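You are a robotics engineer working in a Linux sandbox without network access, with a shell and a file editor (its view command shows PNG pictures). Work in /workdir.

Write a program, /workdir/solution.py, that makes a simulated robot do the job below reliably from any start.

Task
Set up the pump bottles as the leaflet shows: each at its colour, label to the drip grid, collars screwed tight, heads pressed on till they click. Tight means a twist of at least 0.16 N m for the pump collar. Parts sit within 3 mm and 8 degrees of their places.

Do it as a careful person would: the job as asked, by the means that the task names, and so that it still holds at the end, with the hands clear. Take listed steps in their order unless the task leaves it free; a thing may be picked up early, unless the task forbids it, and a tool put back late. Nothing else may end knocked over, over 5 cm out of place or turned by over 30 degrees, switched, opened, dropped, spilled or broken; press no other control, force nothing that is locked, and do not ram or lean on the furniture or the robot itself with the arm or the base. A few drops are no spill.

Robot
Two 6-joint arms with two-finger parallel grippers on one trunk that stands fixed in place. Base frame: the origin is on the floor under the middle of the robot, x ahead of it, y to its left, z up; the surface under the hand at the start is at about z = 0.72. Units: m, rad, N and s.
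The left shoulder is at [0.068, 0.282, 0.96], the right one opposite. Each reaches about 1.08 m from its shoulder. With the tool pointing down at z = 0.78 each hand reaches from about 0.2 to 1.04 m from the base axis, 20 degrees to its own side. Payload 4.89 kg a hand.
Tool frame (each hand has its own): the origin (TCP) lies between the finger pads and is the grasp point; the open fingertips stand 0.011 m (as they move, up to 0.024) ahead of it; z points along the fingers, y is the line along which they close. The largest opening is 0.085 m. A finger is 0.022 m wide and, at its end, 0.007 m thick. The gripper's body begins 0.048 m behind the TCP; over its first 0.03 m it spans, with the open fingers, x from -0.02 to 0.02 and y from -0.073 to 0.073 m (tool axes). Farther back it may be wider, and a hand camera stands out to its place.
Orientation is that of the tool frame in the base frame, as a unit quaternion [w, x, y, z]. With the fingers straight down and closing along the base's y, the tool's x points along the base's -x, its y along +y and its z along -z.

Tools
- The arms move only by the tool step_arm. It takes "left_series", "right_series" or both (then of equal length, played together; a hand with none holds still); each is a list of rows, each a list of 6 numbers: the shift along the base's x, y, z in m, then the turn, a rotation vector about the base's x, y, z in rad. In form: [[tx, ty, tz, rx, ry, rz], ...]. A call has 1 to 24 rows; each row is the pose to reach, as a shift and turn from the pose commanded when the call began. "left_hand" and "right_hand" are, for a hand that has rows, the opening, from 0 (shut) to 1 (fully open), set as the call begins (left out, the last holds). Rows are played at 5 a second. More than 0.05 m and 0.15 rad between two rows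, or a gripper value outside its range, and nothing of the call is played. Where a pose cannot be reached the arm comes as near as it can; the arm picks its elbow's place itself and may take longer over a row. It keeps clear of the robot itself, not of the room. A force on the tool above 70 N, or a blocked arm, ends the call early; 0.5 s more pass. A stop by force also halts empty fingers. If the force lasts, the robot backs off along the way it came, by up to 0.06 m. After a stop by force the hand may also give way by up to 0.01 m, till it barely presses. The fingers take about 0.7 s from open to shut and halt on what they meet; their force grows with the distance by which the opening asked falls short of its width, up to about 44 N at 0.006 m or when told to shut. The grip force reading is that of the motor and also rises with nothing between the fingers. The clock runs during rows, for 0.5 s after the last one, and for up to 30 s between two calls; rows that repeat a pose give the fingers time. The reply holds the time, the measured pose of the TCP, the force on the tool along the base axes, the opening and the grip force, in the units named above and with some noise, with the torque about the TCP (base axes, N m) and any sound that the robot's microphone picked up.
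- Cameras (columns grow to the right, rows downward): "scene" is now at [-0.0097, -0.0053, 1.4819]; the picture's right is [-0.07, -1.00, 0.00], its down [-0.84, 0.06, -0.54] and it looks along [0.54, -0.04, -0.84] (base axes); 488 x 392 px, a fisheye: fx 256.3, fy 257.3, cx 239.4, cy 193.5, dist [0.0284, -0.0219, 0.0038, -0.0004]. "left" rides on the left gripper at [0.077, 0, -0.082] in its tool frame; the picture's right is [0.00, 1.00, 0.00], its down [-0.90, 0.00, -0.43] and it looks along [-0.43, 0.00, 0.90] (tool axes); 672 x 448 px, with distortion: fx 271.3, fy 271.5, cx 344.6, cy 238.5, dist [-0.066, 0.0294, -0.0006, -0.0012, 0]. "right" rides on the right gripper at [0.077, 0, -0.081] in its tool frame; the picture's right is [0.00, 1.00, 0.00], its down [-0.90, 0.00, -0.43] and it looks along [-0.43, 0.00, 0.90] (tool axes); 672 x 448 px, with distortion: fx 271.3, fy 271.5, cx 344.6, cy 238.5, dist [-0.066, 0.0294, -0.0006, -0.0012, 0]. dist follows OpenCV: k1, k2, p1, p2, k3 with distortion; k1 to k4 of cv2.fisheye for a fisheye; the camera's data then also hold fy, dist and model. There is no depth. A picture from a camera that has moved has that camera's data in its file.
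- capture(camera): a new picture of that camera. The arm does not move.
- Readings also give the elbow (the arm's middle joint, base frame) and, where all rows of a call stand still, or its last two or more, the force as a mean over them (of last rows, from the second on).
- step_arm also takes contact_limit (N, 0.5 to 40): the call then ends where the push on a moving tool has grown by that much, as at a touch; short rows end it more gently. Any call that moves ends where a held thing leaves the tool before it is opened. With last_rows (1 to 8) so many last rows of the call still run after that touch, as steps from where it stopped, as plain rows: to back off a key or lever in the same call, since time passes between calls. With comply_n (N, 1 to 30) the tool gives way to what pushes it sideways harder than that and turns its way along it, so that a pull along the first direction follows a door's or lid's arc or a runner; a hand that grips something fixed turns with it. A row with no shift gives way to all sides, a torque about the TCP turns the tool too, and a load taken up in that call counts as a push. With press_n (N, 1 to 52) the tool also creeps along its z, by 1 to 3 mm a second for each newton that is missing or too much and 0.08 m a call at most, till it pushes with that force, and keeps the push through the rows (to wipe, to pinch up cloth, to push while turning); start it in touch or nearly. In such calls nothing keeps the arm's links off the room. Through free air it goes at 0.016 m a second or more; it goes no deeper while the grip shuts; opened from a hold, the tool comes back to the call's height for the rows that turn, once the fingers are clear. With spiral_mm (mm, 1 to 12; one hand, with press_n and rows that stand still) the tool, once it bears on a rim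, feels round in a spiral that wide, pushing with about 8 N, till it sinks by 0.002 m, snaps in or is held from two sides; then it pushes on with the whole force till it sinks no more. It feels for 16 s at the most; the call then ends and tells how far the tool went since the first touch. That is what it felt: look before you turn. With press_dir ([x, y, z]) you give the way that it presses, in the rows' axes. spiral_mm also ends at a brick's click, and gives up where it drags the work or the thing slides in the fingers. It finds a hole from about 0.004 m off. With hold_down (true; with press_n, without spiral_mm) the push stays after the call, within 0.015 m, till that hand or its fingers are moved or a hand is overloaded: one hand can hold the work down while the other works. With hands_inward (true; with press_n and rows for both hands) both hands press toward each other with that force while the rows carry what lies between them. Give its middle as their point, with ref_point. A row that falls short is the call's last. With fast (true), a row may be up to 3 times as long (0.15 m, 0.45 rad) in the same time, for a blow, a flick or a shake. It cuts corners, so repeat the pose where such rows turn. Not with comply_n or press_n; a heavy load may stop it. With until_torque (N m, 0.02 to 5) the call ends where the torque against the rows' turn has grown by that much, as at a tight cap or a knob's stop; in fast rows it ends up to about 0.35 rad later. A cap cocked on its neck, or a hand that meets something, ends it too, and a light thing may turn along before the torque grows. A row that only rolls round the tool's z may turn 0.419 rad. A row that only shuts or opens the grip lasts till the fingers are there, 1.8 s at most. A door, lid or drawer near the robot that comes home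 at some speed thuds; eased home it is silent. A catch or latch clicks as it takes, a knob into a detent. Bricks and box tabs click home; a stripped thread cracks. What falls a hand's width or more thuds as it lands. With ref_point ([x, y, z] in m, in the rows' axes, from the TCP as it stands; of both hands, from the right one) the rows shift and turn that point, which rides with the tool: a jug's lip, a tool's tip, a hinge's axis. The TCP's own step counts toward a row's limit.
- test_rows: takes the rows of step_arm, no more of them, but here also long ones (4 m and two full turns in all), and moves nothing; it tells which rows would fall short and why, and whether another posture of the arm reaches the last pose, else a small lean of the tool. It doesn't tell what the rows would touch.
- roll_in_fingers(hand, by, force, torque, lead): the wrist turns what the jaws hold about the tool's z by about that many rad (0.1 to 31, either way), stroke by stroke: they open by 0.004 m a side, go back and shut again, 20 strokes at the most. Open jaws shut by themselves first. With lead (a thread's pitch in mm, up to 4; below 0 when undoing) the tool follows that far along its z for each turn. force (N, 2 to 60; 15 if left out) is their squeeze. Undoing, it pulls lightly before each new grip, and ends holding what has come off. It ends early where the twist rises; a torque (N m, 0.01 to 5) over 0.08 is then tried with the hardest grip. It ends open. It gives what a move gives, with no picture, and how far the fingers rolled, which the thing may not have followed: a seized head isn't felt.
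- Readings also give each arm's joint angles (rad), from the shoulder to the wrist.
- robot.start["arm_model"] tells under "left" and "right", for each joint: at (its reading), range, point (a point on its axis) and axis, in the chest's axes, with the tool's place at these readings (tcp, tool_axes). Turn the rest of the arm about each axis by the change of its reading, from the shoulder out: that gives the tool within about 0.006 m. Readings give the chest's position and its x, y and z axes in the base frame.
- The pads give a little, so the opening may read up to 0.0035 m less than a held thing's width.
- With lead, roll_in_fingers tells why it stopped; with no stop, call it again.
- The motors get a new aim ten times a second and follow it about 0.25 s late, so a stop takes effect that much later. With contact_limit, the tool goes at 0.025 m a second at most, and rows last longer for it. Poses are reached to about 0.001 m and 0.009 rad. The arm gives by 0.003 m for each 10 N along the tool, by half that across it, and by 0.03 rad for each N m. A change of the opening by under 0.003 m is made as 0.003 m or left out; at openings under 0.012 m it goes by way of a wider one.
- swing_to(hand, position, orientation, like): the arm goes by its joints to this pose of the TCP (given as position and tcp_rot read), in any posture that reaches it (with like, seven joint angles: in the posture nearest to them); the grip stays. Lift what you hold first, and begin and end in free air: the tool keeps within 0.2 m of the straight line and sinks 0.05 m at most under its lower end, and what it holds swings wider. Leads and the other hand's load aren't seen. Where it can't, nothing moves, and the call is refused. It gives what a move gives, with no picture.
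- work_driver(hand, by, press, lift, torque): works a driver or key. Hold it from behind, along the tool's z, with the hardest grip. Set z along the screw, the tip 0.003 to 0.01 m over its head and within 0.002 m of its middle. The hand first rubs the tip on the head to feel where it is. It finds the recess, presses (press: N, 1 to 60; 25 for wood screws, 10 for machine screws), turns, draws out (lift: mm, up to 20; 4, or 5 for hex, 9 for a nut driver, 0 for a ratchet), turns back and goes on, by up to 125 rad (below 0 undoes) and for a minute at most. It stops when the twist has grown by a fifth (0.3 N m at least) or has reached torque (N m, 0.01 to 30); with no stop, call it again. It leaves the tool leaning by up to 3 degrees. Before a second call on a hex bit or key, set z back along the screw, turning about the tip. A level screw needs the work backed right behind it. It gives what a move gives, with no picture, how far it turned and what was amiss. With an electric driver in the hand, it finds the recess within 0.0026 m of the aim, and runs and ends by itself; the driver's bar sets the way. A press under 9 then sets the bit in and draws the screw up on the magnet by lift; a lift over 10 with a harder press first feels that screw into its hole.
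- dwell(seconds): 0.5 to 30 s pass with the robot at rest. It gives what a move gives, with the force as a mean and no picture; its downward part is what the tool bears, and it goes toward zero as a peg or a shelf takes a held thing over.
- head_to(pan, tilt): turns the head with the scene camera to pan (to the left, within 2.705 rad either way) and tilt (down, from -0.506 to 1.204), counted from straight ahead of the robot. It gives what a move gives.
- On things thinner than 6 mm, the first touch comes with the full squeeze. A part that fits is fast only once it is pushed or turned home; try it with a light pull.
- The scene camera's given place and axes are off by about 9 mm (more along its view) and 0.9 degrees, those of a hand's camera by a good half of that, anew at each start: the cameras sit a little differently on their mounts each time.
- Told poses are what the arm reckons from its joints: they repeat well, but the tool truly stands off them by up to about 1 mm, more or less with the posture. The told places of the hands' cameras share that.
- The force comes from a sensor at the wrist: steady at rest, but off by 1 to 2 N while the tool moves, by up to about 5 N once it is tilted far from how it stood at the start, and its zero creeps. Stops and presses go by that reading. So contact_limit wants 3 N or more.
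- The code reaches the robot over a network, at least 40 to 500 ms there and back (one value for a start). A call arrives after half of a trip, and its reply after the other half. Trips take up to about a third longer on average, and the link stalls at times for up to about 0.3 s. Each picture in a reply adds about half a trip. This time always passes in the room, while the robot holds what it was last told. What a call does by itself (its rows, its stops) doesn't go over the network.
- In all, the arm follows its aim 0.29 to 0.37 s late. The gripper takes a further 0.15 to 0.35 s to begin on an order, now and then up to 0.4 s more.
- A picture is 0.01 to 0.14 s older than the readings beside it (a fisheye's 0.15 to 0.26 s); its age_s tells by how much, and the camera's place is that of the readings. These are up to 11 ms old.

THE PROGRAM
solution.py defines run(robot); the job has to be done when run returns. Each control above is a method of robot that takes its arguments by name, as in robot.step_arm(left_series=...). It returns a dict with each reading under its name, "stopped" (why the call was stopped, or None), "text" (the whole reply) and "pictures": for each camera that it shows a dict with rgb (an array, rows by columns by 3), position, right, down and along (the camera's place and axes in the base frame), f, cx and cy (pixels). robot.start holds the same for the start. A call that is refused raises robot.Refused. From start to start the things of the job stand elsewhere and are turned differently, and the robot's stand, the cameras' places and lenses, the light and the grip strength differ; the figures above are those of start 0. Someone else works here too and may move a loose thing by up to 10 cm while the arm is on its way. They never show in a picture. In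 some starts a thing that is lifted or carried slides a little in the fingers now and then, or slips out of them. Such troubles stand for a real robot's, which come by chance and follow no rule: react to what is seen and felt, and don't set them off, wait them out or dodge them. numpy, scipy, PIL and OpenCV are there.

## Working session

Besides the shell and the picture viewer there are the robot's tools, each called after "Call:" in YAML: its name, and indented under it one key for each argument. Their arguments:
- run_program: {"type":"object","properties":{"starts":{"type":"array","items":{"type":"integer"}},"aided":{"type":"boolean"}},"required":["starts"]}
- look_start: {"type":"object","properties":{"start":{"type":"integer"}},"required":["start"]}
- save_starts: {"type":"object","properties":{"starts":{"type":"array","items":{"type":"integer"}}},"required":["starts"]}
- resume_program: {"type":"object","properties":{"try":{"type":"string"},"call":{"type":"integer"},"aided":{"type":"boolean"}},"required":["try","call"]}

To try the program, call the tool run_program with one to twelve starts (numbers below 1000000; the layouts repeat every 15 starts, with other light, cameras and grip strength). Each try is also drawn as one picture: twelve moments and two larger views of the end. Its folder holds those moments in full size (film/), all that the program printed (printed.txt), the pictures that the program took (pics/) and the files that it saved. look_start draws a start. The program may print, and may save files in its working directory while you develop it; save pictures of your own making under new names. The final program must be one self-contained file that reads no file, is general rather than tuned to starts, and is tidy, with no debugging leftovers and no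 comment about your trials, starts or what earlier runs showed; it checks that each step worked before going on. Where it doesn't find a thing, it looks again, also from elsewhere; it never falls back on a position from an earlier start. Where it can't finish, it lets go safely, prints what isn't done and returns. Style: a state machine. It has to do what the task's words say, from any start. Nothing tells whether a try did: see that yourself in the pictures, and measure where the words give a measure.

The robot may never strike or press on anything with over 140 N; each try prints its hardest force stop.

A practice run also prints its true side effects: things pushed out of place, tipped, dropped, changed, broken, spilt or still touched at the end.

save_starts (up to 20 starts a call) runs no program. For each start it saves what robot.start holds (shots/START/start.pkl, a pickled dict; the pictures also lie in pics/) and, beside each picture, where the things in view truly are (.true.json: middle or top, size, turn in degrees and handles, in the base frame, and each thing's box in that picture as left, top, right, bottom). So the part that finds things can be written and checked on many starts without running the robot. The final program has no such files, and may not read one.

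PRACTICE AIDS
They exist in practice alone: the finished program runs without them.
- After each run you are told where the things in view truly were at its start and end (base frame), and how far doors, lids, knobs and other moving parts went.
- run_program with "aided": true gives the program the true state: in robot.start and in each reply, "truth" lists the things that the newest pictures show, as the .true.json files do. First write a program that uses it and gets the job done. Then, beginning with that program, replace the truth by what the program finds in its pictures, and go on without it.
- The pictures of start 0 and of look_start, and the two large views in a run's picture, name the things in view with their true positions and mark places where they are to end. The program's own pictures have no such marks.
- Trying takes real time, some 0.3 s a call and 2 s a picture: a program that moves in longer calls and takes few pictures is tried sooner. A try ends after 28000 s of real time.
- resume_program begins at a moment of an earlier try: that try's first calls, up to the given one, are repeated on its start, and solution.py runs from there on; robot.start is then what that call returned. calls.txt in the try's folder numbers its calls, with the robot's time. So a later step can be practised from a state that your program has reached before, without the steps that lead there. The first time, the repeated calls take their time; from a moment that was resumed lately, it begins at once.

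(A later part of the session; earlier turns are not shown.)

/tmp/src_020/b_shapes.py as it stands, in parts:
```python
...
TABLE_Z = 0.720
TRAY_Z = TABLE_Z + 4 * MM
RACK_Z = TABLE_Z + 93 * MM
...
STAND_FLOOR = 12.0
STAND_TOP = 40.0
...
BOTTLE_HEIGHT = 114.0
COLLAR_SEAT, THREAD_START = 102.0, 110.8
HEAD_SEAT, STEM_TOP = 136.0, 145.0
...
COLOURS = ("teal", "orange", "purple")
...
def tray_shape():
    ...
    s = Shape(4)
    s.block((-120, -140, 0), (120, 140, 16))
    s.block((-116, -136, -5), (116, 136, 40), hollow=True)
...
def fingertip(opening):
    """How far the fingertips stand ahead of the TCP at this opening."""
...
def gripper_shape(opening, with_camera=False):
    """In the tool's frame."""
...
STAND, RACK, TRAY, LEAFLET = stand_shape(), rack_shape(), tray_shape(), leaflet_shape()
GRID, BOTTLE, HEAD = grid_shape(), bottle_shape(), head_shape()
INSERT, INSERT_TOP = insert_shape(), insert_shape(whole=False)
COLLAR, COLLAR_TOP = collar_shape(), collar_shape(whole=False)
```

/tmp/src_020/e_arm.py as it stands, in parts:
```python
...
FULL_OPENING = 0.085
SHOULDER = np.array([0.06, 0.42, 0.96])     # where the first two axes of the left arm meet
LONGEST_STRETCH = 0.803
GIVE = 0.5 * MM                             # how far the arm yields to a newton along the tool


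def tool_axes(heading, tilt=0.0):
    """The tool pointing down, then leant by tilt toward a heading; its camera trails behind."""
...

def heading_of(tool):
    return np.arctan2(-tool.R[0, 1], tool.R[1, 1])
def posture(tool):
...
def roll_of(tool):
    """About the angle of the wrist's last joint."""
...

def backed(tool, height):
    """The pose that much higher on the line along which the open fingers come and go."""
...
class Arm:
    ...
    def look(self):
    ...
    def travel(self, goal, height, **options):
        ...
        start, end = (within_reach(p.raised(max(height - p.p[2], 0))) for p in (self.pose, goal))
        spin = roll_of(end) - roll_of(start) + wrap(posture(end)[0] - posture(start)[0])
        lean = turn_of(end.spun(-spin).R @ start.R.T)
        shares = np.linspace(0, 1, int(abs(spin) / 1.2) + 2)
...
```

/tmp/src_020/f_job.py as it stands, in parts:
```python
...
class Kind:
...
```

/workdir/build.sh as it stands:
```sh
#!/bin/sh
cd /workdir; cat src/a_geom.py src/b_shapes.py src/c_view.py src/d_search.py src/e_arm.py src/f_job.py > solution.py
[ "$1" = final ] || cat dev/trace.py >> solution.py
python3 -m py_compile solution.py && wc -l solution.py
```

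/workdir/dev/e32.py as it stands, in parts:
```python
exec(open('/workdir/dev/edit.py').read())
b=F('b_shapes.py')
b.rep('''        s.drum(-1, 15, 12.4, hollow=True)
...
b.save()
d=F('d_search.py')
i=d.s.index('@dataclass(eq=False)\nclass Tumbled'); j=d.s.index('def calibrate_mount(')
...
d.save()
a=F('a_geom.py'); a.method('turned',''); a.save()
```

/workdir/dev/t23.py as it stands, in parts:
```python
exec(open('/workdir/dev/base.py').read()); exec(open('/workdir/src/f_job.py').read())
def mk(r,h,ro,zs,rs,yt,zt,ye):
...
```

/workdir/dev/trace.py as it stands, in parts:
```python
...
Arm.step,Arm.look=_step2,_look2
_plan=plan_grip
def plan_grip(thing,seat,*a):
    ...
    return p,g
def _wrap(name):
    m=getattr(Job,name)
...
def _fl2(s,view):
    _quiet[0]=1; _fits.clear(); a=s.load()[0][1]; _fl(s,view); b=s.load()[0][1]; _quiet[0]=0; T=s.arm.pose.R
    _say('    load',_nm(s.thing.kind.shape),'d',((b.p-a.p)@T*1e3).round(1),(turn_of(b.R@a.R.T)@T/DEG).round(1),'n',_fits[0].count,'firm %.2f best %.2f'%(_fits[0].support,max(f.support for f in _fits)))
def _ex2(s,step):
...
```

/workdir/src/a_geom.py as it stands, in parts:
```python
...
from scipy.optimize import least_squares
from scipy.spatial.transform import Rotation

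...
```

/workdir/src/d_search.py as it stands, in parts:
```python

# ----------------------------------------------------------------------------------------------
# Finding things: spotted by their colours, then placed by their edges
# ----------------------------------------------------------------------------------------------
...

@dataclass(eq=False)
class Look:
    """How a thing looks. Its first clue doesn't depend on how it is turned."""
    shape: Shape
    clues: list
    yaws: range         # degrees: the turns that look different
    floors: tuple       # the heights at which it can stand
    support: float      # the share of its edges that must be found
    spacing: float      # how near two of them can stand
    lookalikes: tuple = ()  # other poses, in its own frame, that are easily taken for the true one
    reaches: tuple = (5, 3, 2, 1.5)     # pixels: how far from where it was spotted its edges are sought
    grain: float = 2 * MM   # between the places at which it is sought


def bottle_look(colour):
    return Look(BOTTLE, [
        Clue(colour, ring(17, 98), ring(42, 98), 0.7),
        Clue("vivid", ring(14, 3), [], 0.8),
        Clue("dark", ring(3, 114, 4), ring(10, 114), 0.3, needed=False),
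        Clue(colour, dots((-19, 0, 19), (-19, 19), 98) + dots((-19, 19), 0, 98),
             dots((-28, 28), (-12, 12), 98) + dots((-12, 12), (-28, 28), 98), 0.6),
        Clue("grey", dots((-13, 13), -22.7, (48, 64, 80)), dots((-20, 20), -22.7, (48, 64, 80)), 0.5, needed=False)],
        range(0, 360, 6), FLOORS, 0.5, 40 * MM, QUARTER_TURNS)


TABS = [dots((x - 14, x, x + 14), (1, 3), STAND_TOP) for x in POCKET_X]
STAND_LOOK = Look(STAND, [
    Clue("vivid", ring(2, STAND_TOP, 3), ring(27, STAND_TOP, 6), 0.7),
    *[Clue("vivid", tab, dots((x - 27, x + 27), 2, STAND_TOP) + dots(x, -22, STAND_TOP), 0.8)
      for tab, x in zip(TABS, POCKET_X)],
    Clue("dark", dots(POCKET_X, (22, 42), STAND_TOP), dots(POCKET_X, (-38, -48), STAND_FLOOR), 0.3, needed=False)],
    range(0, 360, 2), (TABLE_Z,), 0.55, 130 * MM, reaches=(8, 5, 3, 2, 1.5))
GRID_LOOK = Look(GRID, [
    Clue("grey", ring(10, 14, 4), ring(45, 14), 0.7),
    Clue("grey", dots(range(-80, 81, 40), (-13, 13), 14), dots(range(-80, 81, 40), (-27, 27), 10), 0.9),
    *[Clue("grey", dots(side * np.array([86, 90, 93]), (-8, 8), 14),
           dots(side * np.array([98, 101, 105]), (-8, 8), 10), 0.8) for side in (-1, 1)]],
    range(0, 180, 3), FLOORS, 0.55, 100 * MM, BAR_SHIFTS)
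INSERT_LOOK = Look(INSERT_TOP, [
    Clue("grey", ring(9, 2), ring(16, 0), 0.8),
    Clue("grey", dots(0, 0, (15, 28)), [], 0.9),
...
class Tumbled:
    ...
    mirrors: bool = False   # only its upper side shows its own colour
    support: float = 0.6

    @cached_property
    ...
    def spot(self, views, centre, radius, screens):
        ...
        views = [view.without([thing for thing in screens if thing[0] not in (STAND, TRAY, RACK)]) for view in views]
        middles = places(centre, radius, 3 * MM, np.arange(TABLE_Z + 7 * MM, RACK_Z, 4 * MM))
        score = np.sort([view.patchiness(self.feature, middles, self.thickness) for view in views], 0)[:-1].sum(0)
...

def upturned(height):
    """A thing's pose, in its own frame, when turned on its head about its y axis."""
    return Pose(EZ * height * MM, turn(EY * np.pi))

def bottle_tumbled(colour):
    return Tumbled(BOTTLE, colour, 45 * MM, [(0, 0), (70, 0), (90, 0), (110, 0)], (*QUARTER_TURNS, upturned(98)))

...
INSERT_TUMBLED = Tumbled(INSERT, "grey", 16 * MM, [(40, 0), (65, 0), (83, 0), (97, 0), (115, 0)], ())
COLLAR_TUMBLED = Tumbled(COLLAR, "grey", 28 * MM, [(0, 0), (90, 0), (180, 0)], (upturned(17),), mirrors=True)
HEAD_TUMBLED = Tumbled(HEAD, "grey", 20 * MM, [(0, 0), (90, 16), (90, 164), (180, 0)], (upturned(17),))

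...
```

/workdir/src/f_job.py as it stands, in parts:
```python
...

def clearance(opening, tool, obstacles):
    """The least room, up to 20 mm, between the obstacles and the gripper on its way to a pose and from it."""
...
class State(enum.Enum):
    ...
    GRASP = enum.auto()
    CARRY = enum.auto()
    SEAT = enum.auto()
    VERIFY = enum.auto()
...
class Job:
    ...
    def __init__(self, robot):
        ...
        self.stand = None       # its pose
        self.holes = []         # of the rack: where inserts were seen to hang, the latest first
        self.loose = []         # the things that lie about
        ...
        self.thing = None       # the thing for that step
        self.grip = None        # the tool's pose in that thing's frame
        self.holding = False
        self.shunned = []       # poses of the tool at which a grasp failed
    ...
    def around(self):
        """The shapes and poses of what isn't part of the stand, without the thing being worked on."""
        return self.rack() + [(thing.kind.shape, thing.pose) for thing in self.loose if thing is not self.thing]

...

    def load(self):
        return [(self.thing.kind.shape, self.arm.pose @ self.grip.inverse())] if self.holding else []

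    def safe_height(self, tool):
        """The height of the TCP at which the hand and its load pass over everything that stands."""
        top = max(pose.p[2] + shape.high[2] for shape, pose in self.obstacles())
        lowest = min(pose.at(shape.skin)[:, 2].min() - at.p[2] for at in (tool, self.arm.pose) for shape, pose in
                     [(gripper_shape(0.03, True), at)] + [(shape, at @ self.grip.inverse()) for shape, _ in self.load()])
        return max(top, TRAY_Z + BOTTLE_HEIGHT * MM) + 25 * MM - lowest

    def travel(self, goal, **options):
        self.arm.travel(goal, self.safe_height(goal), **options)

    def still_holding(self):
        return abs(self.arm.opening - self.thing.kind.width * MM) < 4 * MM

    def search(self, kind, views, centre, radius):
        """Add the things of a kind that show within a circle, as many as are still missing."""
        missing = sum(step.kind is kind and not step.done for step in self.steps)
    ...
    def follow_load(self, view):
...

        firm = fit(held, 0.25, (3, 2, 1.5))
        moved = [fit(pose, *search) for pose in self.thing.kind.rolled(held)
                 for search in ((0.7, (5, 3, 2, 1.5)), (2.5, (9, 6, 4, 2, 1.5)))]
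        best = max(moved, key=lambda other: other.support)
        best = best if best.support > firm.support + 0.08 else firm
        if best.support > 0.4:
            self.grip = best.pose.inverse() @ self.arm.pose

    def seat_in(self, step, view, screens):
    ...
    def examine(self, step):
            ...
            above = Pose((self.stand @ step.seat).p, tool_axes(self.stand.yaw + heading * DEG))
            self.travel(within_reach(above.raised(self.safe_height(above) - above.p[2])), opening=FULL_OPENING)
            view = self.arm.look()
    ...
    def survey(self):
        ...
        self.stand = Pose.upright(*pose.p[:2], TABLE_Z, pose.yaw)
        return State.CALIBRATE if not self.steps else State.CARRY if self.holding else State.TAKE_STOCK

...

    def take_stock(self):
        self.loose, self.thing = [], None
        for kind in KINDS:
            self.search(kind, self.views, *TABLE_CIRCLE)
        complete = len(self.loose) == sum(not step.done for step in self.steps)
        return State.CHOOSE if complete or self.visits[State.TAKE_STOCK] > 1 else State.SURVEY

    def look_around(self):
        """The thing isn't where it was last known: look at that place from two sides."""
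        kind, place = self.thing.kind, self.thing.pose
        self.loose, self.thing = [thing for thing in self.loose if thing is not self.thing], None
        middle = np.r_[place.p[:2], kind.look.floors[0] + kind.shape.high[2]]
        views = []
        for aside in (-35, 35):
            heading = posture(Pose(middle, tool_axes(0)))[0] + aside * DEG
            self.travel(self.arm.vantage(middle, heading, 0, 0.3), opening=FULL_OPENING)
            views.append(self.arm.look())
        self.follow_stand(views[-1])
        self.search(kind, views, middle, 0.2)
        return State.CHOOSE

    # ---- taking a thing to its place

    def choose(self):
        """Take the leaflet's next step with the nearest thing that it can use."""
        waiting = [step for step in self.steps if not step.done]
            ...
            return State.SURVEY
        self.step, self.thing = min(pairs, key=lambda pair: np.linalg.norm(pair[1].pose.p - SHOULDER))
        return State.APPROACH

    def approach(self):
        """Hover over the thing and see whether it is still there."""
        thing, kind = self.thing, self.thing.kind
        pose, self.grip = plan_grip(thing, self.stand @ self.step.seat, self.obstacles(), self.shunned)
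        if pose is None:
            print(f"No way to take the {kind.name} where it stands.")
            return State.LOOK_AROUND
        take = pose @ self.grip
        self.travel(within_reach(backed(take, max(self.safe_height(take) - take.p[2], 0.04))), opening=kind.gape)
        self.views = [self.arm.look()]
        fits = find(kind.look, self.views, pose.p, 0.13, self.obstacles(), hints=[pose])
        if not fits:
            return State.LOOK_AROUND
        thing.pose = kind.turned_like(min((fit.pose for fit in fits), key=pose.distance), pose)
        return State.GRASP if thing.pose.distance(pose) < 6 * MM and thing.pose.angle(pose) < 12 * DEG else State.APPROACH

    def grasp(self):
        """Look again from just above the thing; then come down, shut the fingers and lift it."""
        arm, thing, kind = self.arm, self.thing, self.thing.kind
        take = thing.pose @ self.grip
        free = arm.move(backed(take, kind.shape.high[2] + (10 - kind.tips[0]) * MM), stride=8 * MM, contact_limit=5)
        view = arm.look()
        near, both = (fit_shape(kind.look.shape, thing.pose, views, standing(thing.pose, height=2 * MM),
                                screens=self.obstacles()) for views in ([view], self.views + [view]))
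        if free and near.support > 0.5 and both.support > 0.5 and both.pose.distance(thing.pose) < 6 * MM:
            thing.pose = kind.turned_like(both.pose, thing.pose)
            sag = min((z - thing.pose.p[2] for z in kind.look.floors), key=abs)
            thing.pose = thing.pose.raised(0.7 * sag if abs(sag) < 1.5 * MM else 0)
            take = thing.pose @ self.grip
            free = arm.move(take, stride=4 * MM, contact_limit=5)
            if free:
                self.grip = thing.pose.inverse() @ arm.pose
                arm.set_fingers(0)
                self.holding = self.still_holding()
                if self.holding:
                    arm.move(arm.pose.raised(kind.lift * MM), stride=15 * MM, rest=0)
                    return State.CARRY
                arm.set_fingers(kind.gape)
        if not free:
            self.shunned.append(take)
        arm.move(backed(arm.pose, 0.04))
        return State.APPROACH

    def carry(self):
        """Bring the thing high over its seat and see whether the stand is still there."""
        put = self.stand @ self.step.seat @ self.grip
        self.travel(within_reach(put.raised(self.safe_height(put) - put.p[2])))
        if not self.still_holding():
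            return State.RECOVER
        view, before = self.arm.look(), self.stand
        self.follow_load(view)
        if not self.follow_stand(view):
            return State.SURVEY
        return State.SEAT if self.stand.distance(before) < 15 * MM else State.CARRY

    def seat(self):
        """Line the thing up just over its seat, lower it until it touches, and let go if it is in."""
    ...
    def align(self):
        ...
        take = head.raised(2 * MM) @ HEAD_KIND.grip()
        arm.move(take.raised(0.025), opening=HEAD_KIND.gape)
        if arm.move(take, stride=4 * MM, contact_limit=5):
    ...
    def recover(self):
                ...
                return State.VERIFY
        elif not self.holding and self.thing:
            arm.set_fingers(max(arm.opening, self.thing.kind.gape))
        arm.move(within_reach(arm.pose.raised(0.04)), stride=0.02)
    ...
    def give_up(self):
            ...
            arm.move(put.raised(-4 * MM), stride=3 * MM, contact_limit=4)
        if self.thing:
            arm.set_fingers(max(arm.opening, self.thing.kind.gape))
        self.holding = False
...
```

```bash
cd /workdir && python3 - <<'E'
import sys; sys.path.insert(0,'dev')
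from edit import F
f=F('e_arm.py')
i=f.s.index("def heading_of(tool):"); j=f.s.index("def backed(tool")
f.s=f.s[:i]+'''class Posture:
    """How the left arm stands for a pose of its tool."""

    def __init__(self, tool):
        along = tool.R[:, 2]
        wrist = tool.p - along * 0.242
        x, y, _ = wrist - SHOULDER
        self.bearing = np.arctan2(y, x) + np.arcsin(min(0.134 / np.hypot(x, y), 1))
        across = turn(EZ * self.bearing) @ EY
        link = unit(np.cross(along, across))
        bend = wrist - 0.1 * link
        self.joints = np.array([tool.p - along * 0.17, wrist, bend, bend + 0.127 * across])
        self.stretch = np.linalg.norm(np.cross(bend - SHOULDER, across))    # of upper arm and forearm
        self.roll = np.arctan2(-link @ tool.R[:, 1], -link @ tool.R[:, 0])  # of the wrist's last joint
        self.possible = self.stretch < LONGEST_STRETCH and abs(self.roll) < 2.8 and abs(along @ across) < 0.9


def reachable(tool, rise):
    """Whether the arm reaches a pose, and one that much higher."""
    return Posture(tool).possible and Posture(tool.raised(rise)).possible


def within_reach(tool):
    """The pose, drawn toward the shoulder as far as the arm's length demands."""
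    for _ in range(100):
        if Posture(tool).stretch < LONGEST_STRETCH:
            break
        tool = tool.shifted(unit((SHOULDER - tool.p) * (1, 1, 0)) * 4 * MM)
    return tool


'''+f.s[j:]
f.rep("LONGEST_STRETCH = 0.803\n","LONGEST_STRETCH = 0.803\nJOINT_RADIUS = 0.065\n")
f.rep('''        spin = roll_of(end) - roll_of(start) + wrap(posture(end)[0] - posture(start)[0])
''','''        first, last = Posture(start), Posture(end)
        spin = last.roll - first.roll + wrap(last.bearing - first.bearing)
''')
f.save()

f=F('a_geom.py')
f.rep("from scipy.spatial.transform","from scipy.spatial.distance import cdist\nfrom scipy.spatial.transform")
f.save()
f=F('b_shapes.py')
f.rep("s.block((-120, -140, 0), (120, 140, 16))","s.block((-120, -140, 0), (120, 140, 15.5))")
f.save()
f=F('d_search.py')
f.rep("support: float = 0.6\n","support: float = 0.74\n")
f.rep("middles = places(centre, radius, 3 * MM, np.arange(TABLE_Z + 7 * MM, RACK_Z, 4 * MM))","middles = places(centre, radius, radius / 80, np.arange(TABLE_Z + 7 * MM, RACK_Z, 4 * MM))")
f.rep("def upturned(height):\n    \"\"\"A thing's pose, in its own frame, when turned on its head about its y axis.\"\"\"\n    return Pose(EZ * height * MM, turn(EY * np.pi))",
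      "def upturned(shape):\n    \"\"\"A thing's pose, in its own frame, when turned on its head about its y axis.\"\"\"\n    return Pose(EZ * shape.high[2], turn(EY * np.pi))")
f.rep("(*QUARTER_TURNS, upturned(98)))","QUARTER_TURNS)")
f.rep("(upturned(17),), mirrors","(upturned(COLLAR),), mirrors")
f.rep("(upturned(17),))","(upturned(HEAD),))")
f.save()

f=F('f_job.py')
i=f.s.index("@dataclass(eq=False)\nclass Kind:"); j=f.s.index("@dataclass(eq=False)\nclass Step:")
f.s=f.s[:i]+'''@dataclass(eq=False)
class Kind:
    """Lengths are in mm and angles in degrees; of several choices the first are liked best."""
    name: str
    shape: Shape
    look: Look
    tumbled: Tumbled
    period: float           # the turn after which it looks the same
    width: float            # between the pads
    tips: tuple             # how far above its origin the fingertips stay: low, or high enough for a tray's rim
    headings: tuple         # of the tool, in the thing's frame
    lift: float             # how far it is drawn straight up
    entry: float            # how far above its seat it begins to go on or in
    loose_at: float = 0     # how far above its seat it may stop while it isn't fastened
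    tilts: tuple = (0, 5, -5, 10, -10, 15, 20, 25, 30, 35, 40)

    def grip(self, heading=90, tilt=0, tips=None):
        """The tool's pose in the thing's frame."""
        axes, slope = tool_axes(heading * DEG, tilt * DEG), np.sin(tilt * DEG)
        point = EZ * ((tips or self.tips[0]) + 11 * abs(slope)) + turn(EZ * heading * DEG) @ EX * 9 * slope
        return Pose(point * MM - axes[:, 2] * fingertip(self.width * MM), axes)

    def spins(self, step):
        """The turns, in its own frame, after which it looks the same."""
        return [Pose().spun(spin * DEG) for spin in np.arange(0, 360, max(self.period, step))]

    def rolled(self, pose):
        """The poses that look different to which it can roll between the pads."""
        return [pose @ Pose().spun(spin * DEG) for spin in (range(-40, 41, 10) if self.period == 360 else (0,))]

    def turned_like(self, pose, other):
        """Of the poses that look the same, the one that is turned most like the other."""
        change = (other.inverse() @ pose).yaw
        return pose @ Pose().spun(wrap(change, self.period * DEG) - change)


ROUND = 0.01
GRID_KIND = Kind("drip grid", GRID, GRID_LOOK, GRID_TUMBLED, period=180, width=36, tips=(7, 11.7), headings=(180,),
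                 lift=30, entry=4.6)
BOTTLE_KINDS = {colour: Kind(f"{colour} bottle", BOTTLE, bottle_look(colour), bottle_tumbled(colour), period=360, width=24,
                             tips=(99.5,), headings=(130, 115, 145, 100, 160, 85, 175, 70, 190, 45, 215), lift=30,
                             entry=STAND_TOP - STAND_FLOOR, tilts=tuple(range(20, 66, 5))) for colour in COLOURS}
INSERT_KIND = Kind("insert", INSERT, INSERT_LOOK, INSERT_TUMBLED, period=ROUND, width=14, tips=(4.5,), headings=(90,),
                   lift=95, entry=84)
COLLAR_KIND = Kind("collar", COLLAR_TOP, COLLAR_LOOK, COLLAR_TUMBLED, period=ROUND, width=32, tips=(3, 11.9),
                   headings=(90,), lift=25, entry=STEM_TOP - COLLAR_SEAT, loose_at=THREAD_START - COLLAR_SEAT)
HEAD_KIND = Kind("head", HEAD, HEAD_LOOK, HEAD_TUMBLED, period=360, width=21, tips=(2, 12.5),
                 headings=(90, 75, 105, 60, 120), lift=25, entry=STEM_TOP - HEAD_SEAT, loose_at=5)
KINDS = (GRID_KIND, *BOTTLE_KINDS.values(), INSERT_KIND, COLLAR_KIND, HEAD_KIND)


@dataclass(eq=False)
class Thing:
    kind: Kind
    pose: Pose
    astray: bool = False    # it doesn't stand upright on a floor
    views: tuple = ()       # in which it was last seen from near

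    @property
    def shape(self):
        return self.kind.tumbled.shape if self.astray else self.kind.shape

    @property
    def middle(self):
        return self.pose.at(self.shape.middle)

    def fit(self, views, screens):
        if self.astray:
            return self.kind.tumbled.fit(self.pose, views, screens)
        return fit_shape(self.kind.look.shape, self.pose, views, standing(self.pose, height=2 * MM), screens=screens)


'''+f.s[j:]
i=f.s.index("def clearance(opening"); j=f.s.index("# ----------------------------------------------------------------------------------------------\n# The job")
f.s=f.s[:i]+'''def gape(width):
    """The opening with which the fingers come and go."""
    return width + 9 * MM


def lowest(shape, pose):
    return pose.at(shape.skin)[:, 2].min()


@dataclass
class Plan:
    """A way to take a thing."""
    cost: float
    pose: Pose          # of the thing, turned as it will be seated
    grip: Pose          # the tool's pose in the thing's frame
    width: float        # between the pads
    rest: Pose = None   # how it is to stand on a floor, if it can't go straight to its seat

    @property
    def take(self):
        return self.pose @ self.grip


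class Planner:
    """Chooses how to take one kind of thing to a seat, among these obstacles and not at the shunned poses."""

    def __init__(self, kind, seat, obstacles, shunned):
        self.kind, self.seat, self.shunned = kind, seat, shunned
        self.trays = [pose for shape, pose in obstacles if shape is TRAY]
        self.points = np.vstack([pose.at(shape.skin) for shape, pose in obstacles])

    def clearance(self, width, tool):
        """The least room, up to 20 mm, that the hand and the wrist have on the way to a pose and from it."""
        gripper, joints = gripper_shape(round(gape(width), 3), True), Posture(tool).joints
        points = self.points[self.points[:, 2] > lowest(gripper, tool)]
        rooms = [min(cdist(points, joints).min(initial=1), joints[:, 2].min() - TRAY_Z) - JOINT_RADIUS,
                 tool.at(gripper.skin[gripper.skin[:, 2] < -15 * MM])[:, 2].min() - TRAY_Z]
        points = points[np.linalg.norm(points - tool.p, axis=1) < 0.2]
        way = (tool, backed(tool, 0.03), backed(tool, 0.06), tool.raised(0.04))
        return min(rooms + [-gripper.depth(pose.local(points)).max(initial=-20 * MM) for pose in way])

    def upright_ways(self, pose):
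        kind = self.kind
        for (h, heading), (t, tilt), (k, tips) in itertools.product(*map(enumerate, (kind.headings, kind.tilts, kind.tips))):
            for spin in kind.spins(15):
                yield Plan(0.4 * h + 0.5 * t + 6 * k, pose @ spin, kind.grip(heading, tilt, tips), kind.width * MM)

    def righting_ways(self, pose):
        """Grips with which a thing that lies can be stood up, or one that stands on its head laid down."""
        kind, shape = self.kind, self.kind.tumbled.shape
        if pose.lean > 130 * DEG:
            frame, tilts = upturned(shape), ((30, -60), (-60, 30))
            headings = range(0, 360, 15 if kind.period == ROUND else 90)
        else:
            frame, tilts = Pose(), [(tilt, tilt) for tilt in (45, 60, 30, -60, -45, -75)]
            headings = np.arctan2(pose.R[2, 1], pose.R[2, 0]) / DEG + np.array([0, 180])
        for heading, (t, (first, last)) in itertools.product(headings, enumerate(tilts)):
            take = pose @ frame @ kind.grip(heading, first)
            if take.R[2, 2] < -0.3:
                tips = take.at(lattice((-11, 11), (-22, 22), fingertip(kind.width * MM) / MM) * MM)
                take = take.raised(max(lowest(shape, pose) + 1.5 * MM - tips[:, 2].min(), 0))
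                for grip, width in self.pinch(pose.inverse() @ take):
                    if kind is INSERT_KIND:
                        yield from (Plan(0.3 * t, pose @ spin, spin.inverse() @ grip, width) for spin in kind.spins(30))
                    else:
                        rest = Pose(R=tool_axes(0, last * DEG)) @ grip.inverse()
                        rest = rest.shifted(-np.r_[rest.at(shape.middle)[:2], lowest(shape, rest)])
                        yield Plan(0.3 * t + rest.at(shape.middle)[2] / (5 * MM), pose, grip, width, rest)

    def pinch(self, grip):
        """The grip centred on what lies between the pads, and the width of that; nothing if they can't hold it."""
        tip = fingertip(self.kind.width * MM) / MM
        points = lattice(np.arange(-11, 11.1), np.arange(-40, 40, 0.5), tip - np.arange(0, 30, 1.5)) * MM
        met = points[self.kind.tumbled.shape.depth(grip.at(points)) > 0, 1]
        if len(met) and 10 * MM < np.ptp(met) < 50 * MM:
            yield grip @ Pose(EY * (met.min() + met.max()) / 2), np.ptp(met)

    def leads_on(self, plan):
        """Whether the thing can be put where it has to go next."""
        if plan.rest:
            return self.layby(plan) is not None
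        return self.clearance(plan.width, self.seat @ plan.grip) > 1 * MM

    def plan(self, pose):
        """The best way to take the thing from this pose, or None."""
        kind, plans = self.kind, []
        for plan in self.upright_ways(pose) if pose.lean < 50 * DEG else self.righting_ways(pose):
            take = plan.take
            if reachable(take, kind.lift * MM) and (plan.rest or reachable(self.seat @ plan.grip, (kind.entry + 10) * MM)):
                failures = sum(take.distance(other) < 4 * MM and take.angle(other) < 0.4 for other in self.shunned)
                plans.append(replace(plan, cost=plan.cost + abs(Posture(take).roll) + 4 * failures))
        best = None
        for plan in sorted(plans, key=lambda plan: plan.cost):
            if best and plan.cost > best.cost:
                break
            room = self.clearance(plan.width, plan.take)
            plan.cost += max(12 - room / MM, 0) ** 2 / 8
            if room > 0 and (not best or plan.cost < best.cost) and self.leads_on(plan):
                best = plan
        return best

    def layby(self, plan):
        """A pose in a tray in which the thing can be put down and from which it can be taken again, or None."""
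        spots = np.reshape([tray.at(lattice((-70, -35, 0, 35, 70), (-90, -45, 0, 45, 90), 4) * MM)
                            for tray in self.trays], (-1, 3))
        choices = []
        for spot, room in zip(spots, cdist(spots[:, :2], self.points[:, :2]).min(1)):
            for pose in (Pose.upright(*spot, yaw * DEG) @ plan.rest for yaw in range(0, 360, 30)):
                put = pose @ plan.grip
                if room > 40 * MM and reachable(put, 0.1):
                    cost = 8 * np.linalg.norm(spot - SHOULDER) - 25 * min(room, 0.08) + 0.3 * abs(Posture(put).roll)
                    choices.append((cost, pose))
        for _, pose in sorted(choices, key=lambda choice: choice[0])[:120]:
            if self.clearance(plan.width, pose @ plan.grip) > 6 * MM and self.plan(pose):
                return pose
        return None


'''+f.s[j:]
f.rep("    CARRY = enum.auto()\n","    SET_DOWN = enum.auto()\n    CARRY = enum.auto()\n")
f.rep('''        self.holes = []         # of the rack''','''        self.furniture = []     # shapes and poses of the trays and the leaflet
        self.holes = []         # of the rack''')
f.rep('''        self.grip = None        # the tool's pose in that thing's frame
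''','''        self.plan = None        # how that thing is taken
''')
f.rep('''        return self.rack() + [(thing.kind.shape, thing.pose) for thing in self.loose if thing is not self.thing]''',
'''        return self.furniture + self.rack() + [(thing.shape, thing.pose) for thing in self.loose if thing is not self.thing]''')
f.method('load','''    def load(self):
        return [(self.thing.shape, self.arm.pose @ self.plan.grip.inverse())] if self.holding else []

    def planner(self):
        return Planner(self.step.kind, self.stand @ self.step.seat, self.obstacles(), self.shunned)
''')
f.method('safe_height','''    def safe_height(self, tool):
        """The height of the TCP at which the hand and its load pass over what stands on their way to a pose."""
        way, top = np.linspace(self.arm.pose.p, tool.p, 12), TRAY_Z + BOTTLE_HEIGHT * MM
        for shape, pose in self.obstacles():
            points = pose.at(shape.skin)
            if shape is LEAFLET:
                points = points[cdist(points[:, :2], way[:, :2]).min(1) < 0.1]
            top = points[:, 2].max(initial=top)
        carried = [(gripper_shape(0.03, True), Pose())] + [(shape, self.plan.grip.inverse()) for shape, _ in self.load()]
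        return top + 25 * MM - min(lowest(shape, Pose(R=at.R) @ place) for at in (tool, self.arm.pose) for shape, place in carried)

    def over(self, tool):
        """The pose at the safe height, or where it is if that is higher, as far as the arm reaches."""
        return within_reach(tool.raised(max(self.safe_height(tool) - tool.p[2], 0)))
''')
f.rep("abs(self.arm.opening - self.thing.kind.width * MM) < 4 * MM","abs(self.arm.opening - self.plan.width) < 4 * MM")
f.method('search','''    def missing(self, kind):
        """How many things of a kind are needed and not known."""
        return sum(step.kind is kind and not step.done for step in self.steps) - sum(thing.kind is kind for thing in self.loose)

    def search(self, kind, views, centre, radius, fallen=False):
        """Add the missing things of a kind that stand within a circle, and on request those that have fallen there."""
        if not self.missing(kind):
            return
        fits = find(kind.look, views, centre, radius, self.obstacles())
        found = [(fit.support + 0.1, Thing(kind, fit.pose)) for fit in fits]
        if fallen and sum(fit.support > 0.8 for fit in fits) < self.missing(kind):
            fits = kind.tumbled.find(views, centre, radius, self.obstacles(), hints=[fit.pose for fit in fits])
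            found += [(fit.support, Thing(kind, fit.pose, astray=True)) for fit in fits]
            found.sort(key=lambda rated: -rated[0])
        for _, thing in found:
            if self.missing(kind) and all(np.linalg.norm(other.middle - thing.middle) > 15 * MM for other in self.loose):
                self.loose.append(thing)
                if kind is INSERT_KIND and not thing.astray:
                    self.holes.insert(0, thing.pose.p)
''')
f.rep('''        firm = fit(held, 0.25, (3, 2, 1.5))
        moved = [fit(pose, *search) for pose in self.thing.kind.rolled(held)
                 for search in ((0.7, (5, 3, 2, 1.5)), (2.5, (9, 6, 4, 2, 1.5)))]
        best = max(moved, key=lambda other: other.support)
        best = best if best.support > firm.support + 0.08 else firm
        if best.support > 0.4:
            self.grip = best.pose.inverse() @ self.arm.pose
''','''        def best_near(poses):
            return max((fit(pose, *search) for pose in poses for search in ((0.7, (5, 3, 2, 1.5)), (2.5, (9, 6, 4, 2, 1.5)))),
                       key=lambda other: other.support)

        best, moved = fit(held, 0.25, (3, 2, 1.5)), best_near(self.thing.kind.rolled(held))
        if moved.support > best.support + 0.08:
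            best = moved
        if best.support < 0.65:
            swung = best_near(Pose(pads, turn(across * angle * DEG)) @ held.shifted(along * slip * MM - pads)
                              for angle in range(-48, 49, 8) for slip in (0, 4))
            swung = best_near(self.thing.kind.rolled(swung.pose))
            if swung.support > best.support + 0.15:
                best = swung
        if best.support > 0.4:
            self.plan.grip = best.pose.inverse() @ self.arm.pose
''')
f.rep("self.travel(within_reach(above.raised(self.safe_height(above) - above.p[2])), opening=FULL_OPENING)","self.travel(self.over(above), opening=FULL_OPENING)")
f.rep("return State.CALIBRATE if not self.steps else State.CARRY if self.holding else State.TAKE_STOCK","return State.CALIBRATE if not self.steps else State.CARRY if self.holding else State.TAKE_STOCK")
f.method('take_stock','''    def take_stock(self):
        """Find all else in the survey's pictures; at a second try also what has fallen."""
        self.loose, self.thing = [], None
        self.furniture = [(look.shape, fit.pose) for look, number in ((TRAY_LOOK, 2), (LEAFLET_LOOK, 1))
                          for fit in find(look, self.views, *TABLE_CIRCLE)[:number]]
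        for kind in KINDS:
            self.search(kind, self.views, *TABLE_CIRCLE)
        if self.step is None and self.visits[State.TAKE_STOCK] == 1 and any(map(self.missing, KINDS)):
            return State.SURVEY
        for kind in KINDS:
            self.search(kind, self.views, *TABLE_CIRCLE, fallen=True)
        return State.CHOOSE
''')
f.method('look_around','''    def look_around(self):
        """It isn't known where or how the thing lies: look at its last known place from three sides."""
        kind, middle = self.thing.kind, np.r_[self.thing.middle[:2], TABLE_Z + 30 * MM]
        self.loose, self.thing = [thing for thing in self.loose if thing is not self.thing], None
        bearing = Posture(Pose(middle, tool_axes(0))).bearing + (0, 25, -25)[(self.visits[State.LOOK_AROUND] - 1) % 3] * DEG
        views = []
        for aside in (-100, 100, 0)[::2 * (self.arm.wrist < 0) - 1][:0] or (-100, 0, 100):
            self.travel(self.over(self.arm.vantage(middle, bearing + aside * DEG, 0, 0.28)), opening=FULL_OPENING)
            views.append(self.arm.look())
        self.follow_stand(min(views, key=lambda view: view.camera.level_distance(self.stand)))
        self.search(kind, views, middle, 0.24, fallen=True)
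        for thing in self.loose:
            if not thing.views and np.linalg.norm((thing.middle - middle)[:2]) < 0.08:
                thing.views = views
        return State.CHOOSE
'''.replace("(-100, 100, 0)[::2 * (self.arm.wrist < 0) - 1][:0] or ",""))
f.rep('''with the nearest thing that it can use."""''','''with the nearest thing that it can use, or first with one that has fallen."""''')
f.rep("key=lambda pair: np.linalg.norm(pair[1].pose.p - SHOULDER))","key=lambda pair: np.linalg.norm(pair[1].pose.p - SHOULDER) - pair[1].astray)")
f.method('approach','''    def approach(self):
        """Hover over the thing and see whether it is still there."""
        thing, kind = self.thing, self.thing.kind
        if thing.astray and not thing.views:
            return State.LOOK_AROUND
        self.plan = self.planner().plan(thing.pose)
        if self.plan is None:
            print(f"No way to take the {kind.name} where it is.")
            return State.SURVEY
        pose, take = self.plan.pose, self.plan.take
        self.travel(within_reach(backed(take, max(self.safe_height(take) - take.p[2], 0.04))), opening=gape(self.plan.width))
        if thing.astray:
            thing.pose = pose
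            return State.GRASP
        thing.views = [self.arm.look()]
        fits = find(kind.look, thing.views, pose.p, 0.13, self.obstacles(), hints=[pose])
        if not fits:
            return State.LOOK_AROUND
        thing.pose = kind.turned_like(min((fit.pose for fit in fits), key=pose.distance), pose)
        return State.GRASP if thing.pose.distance(pose) < 6 * MM and thing.pose.angle(pose) < 12 * DEG else State.APPROACH
''')
f.method('grasp','''    def grasp(self):
        """Look again from just above the thing; then come down, shut the fingers and lift it."""
        arm, thing, kind, plan = self.arm, self.thing, self.thing.kind, self.plan
        take = thing.pose @ plan.grip
        free = arm.move(backed(take, 0.03), stride=8 * MM, contact_limit=5)
        view = arm.look()
        near, both = (thing.fit(views, self.obstacles()) for views in ([view], [*thing.views, view]))
        thing.views = ()
        if free and near.support > 0.5 and both.support > 0.5 and both.pose.distance(thing.pose) < 6 * MM:
            thing.pose = kind.turned_like(both.pose, thing.pose)
            sag = min((z - thing.pose.p[2] for z in kind.look.floors), key=abs)
            thing.pose = thing.pose.raised(0.7 * sag if abs(sag) < 1.5 * MM and not thing.astray else 0)
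            take = thing.pose @ plan.grip
            free = arm.move(take, stride=4 * MM, contact_limit=5)
            if free:
                plan.grip = thing.pose.inverse() @ arm.pose
                arm.set_fingers(0)
                self.holding = self.still_holding()
                if self.holding:
                    arm.move(arm.pose.raised(kind.lift * MM), stride=15 * MM, rest=0)
                    return State.CARRY
                arm.set_fingers(gape(plan.width))
        if not free:
            self.shunned.append(take)
        arm.move(backed(arm.pose, 0.04))
        return State.APPROACH

    def set_down(self):
        """Turn a fallen thing up and put it into a tray, from where it can be taken the usual way."""
        arm, thing, plan = self.arm, self.thing, self.plan
        layby = self.planner().layby(plan)
        if layby is None:
            return State.GIVE_UP
        self.travel(self.over(layby @ plan.grip))
        before = plan.grip
        self.follow_load(arm.look())
        if plan.grip.angle(before) > 8 * DEG:
            return State.SET_DOWN
        put = layby @ plan.grip
        arm.move(put.raised(0.02))
        free_push = arm.push
        arm.move(put.raised(-5 * MM), stride=2 * MM, contact_limit=4)
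        arm.ease(free_push)
        arm.set_fingers(gape(plan.width))
        self.holding, thing.pose, thing.astray = False, layby, layby.lean > 10 * DEG
        arm.move(backed(arm.pose, 0.04), stride=0.01)
        return State.APPROACH
''')
f.rep('''        put = self.stand @ self.step.seat @ self.grip
        self.travel(within_reach(put.raised(self.safe_height(put) - put.p[2])))
''','''        if self.plan.rest:
            return State.SET_DOWN
        self.travel(self.over(self.stand @ self.step.seat @ self.plan.grip))
''')
f.rep('''        arm.set_fingers(kind.gape)
        self.holding = False
        return State.VERIFY''','''        arm.set_fingers(gape(self.plan.width))
        self.holding = self.thing.astray = False
        return State.VERIFY''')
f.s=f.s.replace("self.grip.inverse","self.plan.grip.inverse").replace("@ self.grip","@ self.plan.grip")
f.rep("HEAD_KIND.gape","gape(HEAD_KIND.width * MM)",2)
f.rep('''        elif not self.holding and self.thing:
            arm.set_fingers(max(arm.opening, self.thing.kind.gape))''','''        elif not self.holding and self.plan:
            arm.set_fingers(max(arm.opening, gape(self.plan.width)))''')
f.rep('''        if self.thing:
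            arm.set_fingers(max(arm.opening, self.thing.kind.gape))''','''        if self.plan:
            arm.set_fingers(max(arm.opening, gape(self.plan.width)))''')
f.save()
E
grep -n "\.gape\|self\.grip\b\|posture(\|roll_of\|heading_of" src/*.py
```

```text
(no output)
```

```bash
cd /workdir && python3 - <<'E'
s=open('dev/trace.py').read()
i=s.index("_plan=plan_grip"); j=s.index("def _wrap(name):")
s=s[:i]+'''_plan,_layby=Planner.plan,Planner.layby; _pd=[0]
def _tool(T): P=Posture(T); return 'heading %.0f tilt %.0f stretch %.3f roll %.2f'%(np.arctan2(-T.R[0,1],T.R[1,1])/DEG,np.sign(T.R[2,0])*-(np.pi-T.lean)/DEG,P.stretch,P.roll)
def _plan2(s,pose):
    t=_time.process_time(); _pd[0]+=1; p=_plan(s,pose); _pd[0]-=1
    if not _pd[0]: _say('    plan %.1fs'%(_time.process_time()-t),_f(pose),p and _tool(p.take)+' cost %.1f w %.1f'%(p.cost,p.width*1e3))
    return p
def _layby2(s,plan):
    t=_time.process_time(); _pd[0]+=1; p=_layby(s,plan); _pd[0]-=1
    if not _pd[0]: _say('    layby %.1fs'%(_time.process_time()-t),p and _f(p)+' '+_tool(p@plan.grip))
    return p
Planner.plan,Planner.layby=_plan2,_layby2
_tfind=Tumbled.find; _recs=[]
import pickle as _pk
def _tfind2(s,views,centre,radius,screens,hints=()):
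    _depth[0]+=1; t=_time.process_time(); r=_tfind(s,views,centre,radius,screens,hints); _depth[0]-=1
    _say('    tumbled',_nm(s.shape),'%.1fs'%(_time.process_time()-t),' | '.join('%s n%d s%.2f'%(_f(f.pose),f.count,f.support) for f in r))
    _recs.append(dict(call=_n[0],n=len(views),shape=_nm(s.shape),feature=s.feature,centre=centre,radius=radius,screens=[(_nm(a),b.p,b.R) for a,b in screens],hints=[(b.p,b.R) for b in hints],mount=(views[0].mount.p,views[0].mount.R),found=[(f.pose.p,f.pose.R,f.support) for f in r]))
    _pk.dump(_recs,open('tumbled.pkl','wb')); return r
Tumbled.find=_tfind2
'''+s[j:]
s=s.replace("_nm(s.thing.kind.shape),'d',((b.p","_nm(s.thing.shape),'d',((b.p")
open('dev/trace.py','w').write(s)
E
cat > dev/drop1.py <<'E'


# ---- dev: let chosen things go once somewhere on their way, as if they had slipped out
_rng=[None]; _dropped=set(); _carry0,_give0=Job.carry,Job.give_up
def _carry(s):
    if _rng[0] is None: _rng[0]=np.random.default_rng(int(abs(s.stand.p[0])*1e7)%100000+SEED)
    rng=_rng[0]
    if s.step.name in _dropped or not any(k in s.step.name for k in DROP): return _carry0(s)
    _dropped.add(s.step.name)
    if rng.random()>SHARE: return _carry0(s)
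    orig=Arm.step
    def step(a,rows,opening=None,**o):
        Arm.step=orig; rows=np.array(rows); k=int(rng.integers(0,max(len(rows)-4,1)))
        if k: orig(a,rows[:k])
        orig(a,rows[k:k+4]-(rows[k-1] if k else 0),opening=gape(s.plan.width))
        orig(a,np.zeros((1,6)),opening=0.0)
        _say('DROPPED at row',k,'of',len(rows)); raise Stopped('forced drop')
    Arm.step=step
    return _carry0(s)
def _give(s):
    _give0(s)
    if s.step is None or s.step.done: return State.DONE
    waiting=[x for x in s.steps if not x.done]; step=s.step if s.step in waiting else waiting[0]
    _say('ABANDONED',step.name); print('ABANDONED',step.name)
    s.steps=[x for x in s.steps if x is not step and not (x.place is step.place and not x.done)]
    s.visits.clear(); s.shunned.clear(); return State.SURVEY
Job.carry,Job.give_up=_carry,_give
E
cat > dev/mkdrop.sh <<'E'
#!/bin/sh
# usage: mkdrop.sh "'grid','bottle at'" share seed [only]
cd /workdir; ./build.sh; cat dev/drop1.py >> solution.py; echo "DROP,SHARE,SEED=($1,),$2,$3" >> solution.py
[ -n "$4" ] && cat >> solution.py <<EE
_steps0=leaflet_steps
def leaflet_steps(c): return _steps0(c)[:$4]
EE
python3 -m py_compile solution.py
E
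chmod +x dev/mkdrop.sh; dev/mkdrop.sh "'grid','bottle at'" 1 0 4; cat dev/seg.sh
```

```text
1886 solution.py
#!/bin/sh
# seg.sh RUN 'start regex' [n-th match] [lines]
awk -v pat="$2" -v n="${3:-1}" '$0~pat{c++} c>=n' runs/$1/trace.txt | sed 's/; the commanded.*//; s/stopped in row [0-9]* : //' | cut -c1-${5:-150} | head -${4:-50}
```

```bash
cd /workdir && cat > dev/d12.py <<'E'
exec(open('/workdir/dev/d6.py').read().split("if __name__")[0])
exec(open('/workdir/src/f_job.py').read())
def tool(T): P=Posture(T); return 'hd %.0f tilt %.0f str %.3f roll %.2f'%(np.arctan2(-T.R[0,1],T.R[1,1])/DEG,np.sign(T.R[2,0])*-(np.pi-T.lean)/DEG,P.stretch,P.roll)
KK={k.name:k for k in KINDS}; seen=[]
for s in map(int,sys.argv[1:]):
    D=drops(s); TR=pickle.load(open(f'/workdir/dev/true{s}.pkl','rb'))
    for (s_,i),L in TR.items():
        d,V,sc=scene(D,i); kind=KK[d['kind']]; steps=leaflet_steps(COLOURS); st=Pose(*d['stand'])
        step=[x for x in steps if x.kind is kind][-1 if 'bottle' in d['kind'] else min(1,len([x for x in steps if x.kind is kind])-1)]
        first=[k for k,x in enumerate(steps) if x.kind.shape is kind.shape][0]
        sc=sc+[(x.kind.shape,st@x.seat) for x in steps[:first]]
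        for p,R,su,n in L:
            P=Pose(p,R)
            if su<0.75 or any(np.linalg.norm(P.at(kind.shape.middle)-q)<.012 for q in seen): continue
            seen.append(P.at(kind.shape.middle)); t=time.time()
            pl=Planner(kind,st@step.seat,sc,[]); plan=pl.plan(P); out=''
            if plan:
                out=tool(plan.take)+' c%.1f w%.1f'%(plan.cost,plan.width*1e3)
                if plan.rest: lb=pl.layby(plan); out+=' -> '+str(lb.p.round(2))+' l%.0f '%(lb.lean/DEG)+tool(lb@plan.grip)
                else: out+=' -> seat '+tool(pl.seat@plan.grip)
            print(s,i,d['kind'][-6:],(st.local(P.at(kind.shape.middle))*1e3).round(),'r%.2f l%.0f'%(np.linalg.norm((p-SHOULDER)[:2]),P.lean/DEG),'%.1fs'%(time.time()-t),out or 'NONE',flush=True)
E
(python3 dev/d12.py 15 17 > /tmp/o1.txt 2>&1 & python3 dev/d12.py 19 24 > /tmp/o2.txt 2>&1; wait); cat /tmp/o1.txt /tmp/o2.txt
```

```text
Traceback (most recent call last):
  File "/workdir/dev/d12.py", line 16, in <module>
    pl=Planner(kind,st@step.seat,sc,[]); plan=pl.plan(P); out=''
                                              ~~~~~~~^^^
  File "<string>", line 191, in plan
  File "<string>", line 124, in take
AttributeError: 'Plan' object has no attribute 'plan'
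Traceback (most recent call last):
  File "/workdir/dev/d12.py", line 16, in <module>
    pl=Planner(kind,st@step.seat,sc,[]); plan=pl.plan(P); out=''
                                              ~~~~~~~^^^
  File "<string>", line 191, in plan
  File "<string>", line 124, in take
AttributeError: 'Plan' object has no attribute 'plan'
```

```bash
cd /workdir && sed -i 's/return self.pose @ self.plan.grip$/return self.pose @ self.grip/' src/f_job.py && (python3 dev/d12.py 15 17 > /tmp/o1.txt 2>&1 & python3 dev/d12.py 19 24 > /tmp/o2.txt 2>&1; wait); cat /tmp/o1.txt /tmp/o2.txt
```

```text
15 0 p grid [-306.  144.   10.] r0.88 l1 0.1s hd 50 tilt 1 str 0.764 roll 0.77 c0.8 w36.0 -> seat hd 75 tilt -0 str 0.567 roll 1.54
15 1 bottle [-27. 144.  23.] r0.86 l90 0.5s hd -106 tilt -30 str 0.788 roll -1.39 c13.1 w23.5 -> [0.93 0.34 0.72] l0 hd -0 tilt 60 str 0.590 roll -0.04
15 2 bottle [-287.  223.   28.] r0.92 l90 0.3s NONE
15 3 bottle [-257.  119.   42.] r0.88 l90 0.4s hd 118 tilt -45 str 0.628 roll 1.76 c13.2 w23.5 -> [0.93 0.34 0.72] l0 hd 0 tilt 45 str 0.605 roll -0.05
15 4 insert [169. -40.   9.] r0.71 l83 1.3s NONE
15 5 insert [-59.  16.  40.] r0.75 l115 0.1s NONE
15 6 insert [306.  26.  17.] r0.87 l98 0.2s NONE
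15 7 collar [-54. 105.  18.] r0.83 l91 0.2s NONE
15 8 collar [206. -89.  13.] r0.70 l178 7.3s hd -126 tilt 32 str 0.583 roll -1.89 c12.6 w32.0 -> [0.93 0.35 0.74] l90 hd 90 tilt -60 str 0.782 roll 0.98
15 10 head [ 69. -99.   8.] r0.64 l88 0.4s NONE
15 11 head [ 76. -53.  22.] r0.69 l92 0.3s NONE
15 12 head [237. -90.  11.] r0.71 l87 0.2s NONE
17 0 p grid [-309.   63.   18.] r0.87 l4 0.0s hd 43 tilt -4 str 0.769 roll 0.68 c0.7 w36.0 -> seat hd 65 tilt -0 str 0.599 roll 1.40
17 1 bottle [-19. 194.  21.] r0.89 l90 0.1s NONE
17 2 bottle [-104.   42.   97.] r0.80 l0 0.1s hd 14 tilt 20 str 0.632 roll 0.42 c0.4 w24.0 -> seat hd 15 tilt 20 str 0.617 roll 0.48
17 3 bottle [-375.  298.   38.] r1.06 l91 0.1s NONE
17 4 insert [-59.  16.  38.] r0.79 l115 0.1s NONE
17 5 insert [318. -47.  67.] r0.78 l0 0.1s hd -45 tilt 0 str 0.680 roll -0.08 c0.1 w14.0 -> seat hd -25 tilt -0 str 0.692 roll -0.15
17 6 insert [177.  12.  15.] r0.79 l96 0.9s NONE
19 0 p grid [-28. -54.  24.] r0.63 l2 0.1s hd 56 tilt 2 str 0.515 roll 1.04 c1.0 w36.0 -> seat hd 62 tilt -0 str 0.528 roll 1.19
19 1 bottle [-197.  127.   61.] r0.86 l0 0.1s hd -8 tilt 20 str 0.668 roll -0.18 c0.2 w24.0 -> seat hd 12 tilt 20 str 0.540 roll 0.39
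19 2 bottle [-268.  142.   61.] r0.90 l0 0.0s hd -6 tilt 20 str 0.711 roll -0.20 c0.2 w24.0 -> seat hd 12 tilt 20 str 0.551 roll 0.28
19 3 bottle [-397.  234.   32.] r0.98 l98 0.3s NONE
19 4 insert [331. -37.  68.] r0.68 l0 0.1s hd -36 tilt -0 str 0.577 roll 0.00 c0.0 w14.0 -> seat hd -28 tilt -0 str 0.622 roll -0.34
19 5 insert [171.  -5.   9.] r0.69 l82 1.5s NONE
19 6 insert [194.  44.  14.] r0.72 l95 1.6s NONE
19 7 collar [-39.  17.  49.] r0.71 l4 5.3s NONE
19 8 collar [37. 12. 49.] r0.69 l5 5.6s NONE
19 9 collar [232. -62.  12.] r0.63 l2 5.5s hd -24 tilt 23 str 0.419 roll 0.06 c9.6 w32.0 -> seat hd -28 tilt 25 str 0.509 roll -0.36
19 10 head [ 295. -141.   14.] r0.56 l179 21.8s hd 44 tilt 29 str 0.464 roll 1.59 c3.7 w36.5 -> [0.43 0.03 0.73] l90 hd 60 tilt -60 str 0.426 roll 0.89
19 11 head [ 70. -29.  24.] r0.64 l175 0.2s NONE
19 12 head [180.  43.   9.] r0.73 l178 0.2s NONE
24 0 p grid [-333.  -91.   11.] r0.88 l1 0.0s hd 42 tilt 1 str 0.768 roll 0.70 c0.7 w36.0 -> seat hd 39 tilt -0 str 0.627 roll 1.00
24 1 bottle [-50. 144.  23.] r0.89 l90 0.1s NONE
24 2 bottle [-352.   12.   28.] r0.95 l90 0.1s NONE
24 3 bottle [-426.  166.   30.] r1.08 l90 0.1s NONE
24 4 insert [200.  98.  65.] r0.83 l1 0.1s hd -33 tilt -1 str 0.732 roll 0.06 c0.1 w14.0 -> seat hd -51 tilt -0 str 0.714 roll -0.52
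24 5 insert [71. 55. 48.] r0.80 l79 0.4s NONE
24 6 insert [87. 29. 43.] r0.78 l85 0.5s NONE
24 7 collar [137.  12.  17.] r0.75 l150 5.2s hd 29 tilt 9 str 0.603 roll 1.01 c12.8 w32.0 -> [0.91 0.27 0.74] l90 hd 90 tilt -60 str 0.752 roll 1.11
24 8 collar [138.  52.  17.] r0.79 l139 1.0s NONE
24 9 collar [200.  37.  12.] r0.77 l178 20.9s hd -12 tilt 30 str 0.558 roll 0.43 c3.7 w32.0 -> [0.91 0.27 0.74] l90 hd 90 tilt -60 str 0.752 roll 1.11
24 11 head [ 52. -26.  21.] r0.73 l89 0.2s NONE
24 12 head [226.  36.  13.] r0.76 l178 3.8s hd -33 tilt 30 str 0.536 roll 0.07 c3.8 w20.0 -> [ 0.52 -0.11  0.75] l90 hd -120 tilt -60 str 0.709 roll -0.83
```

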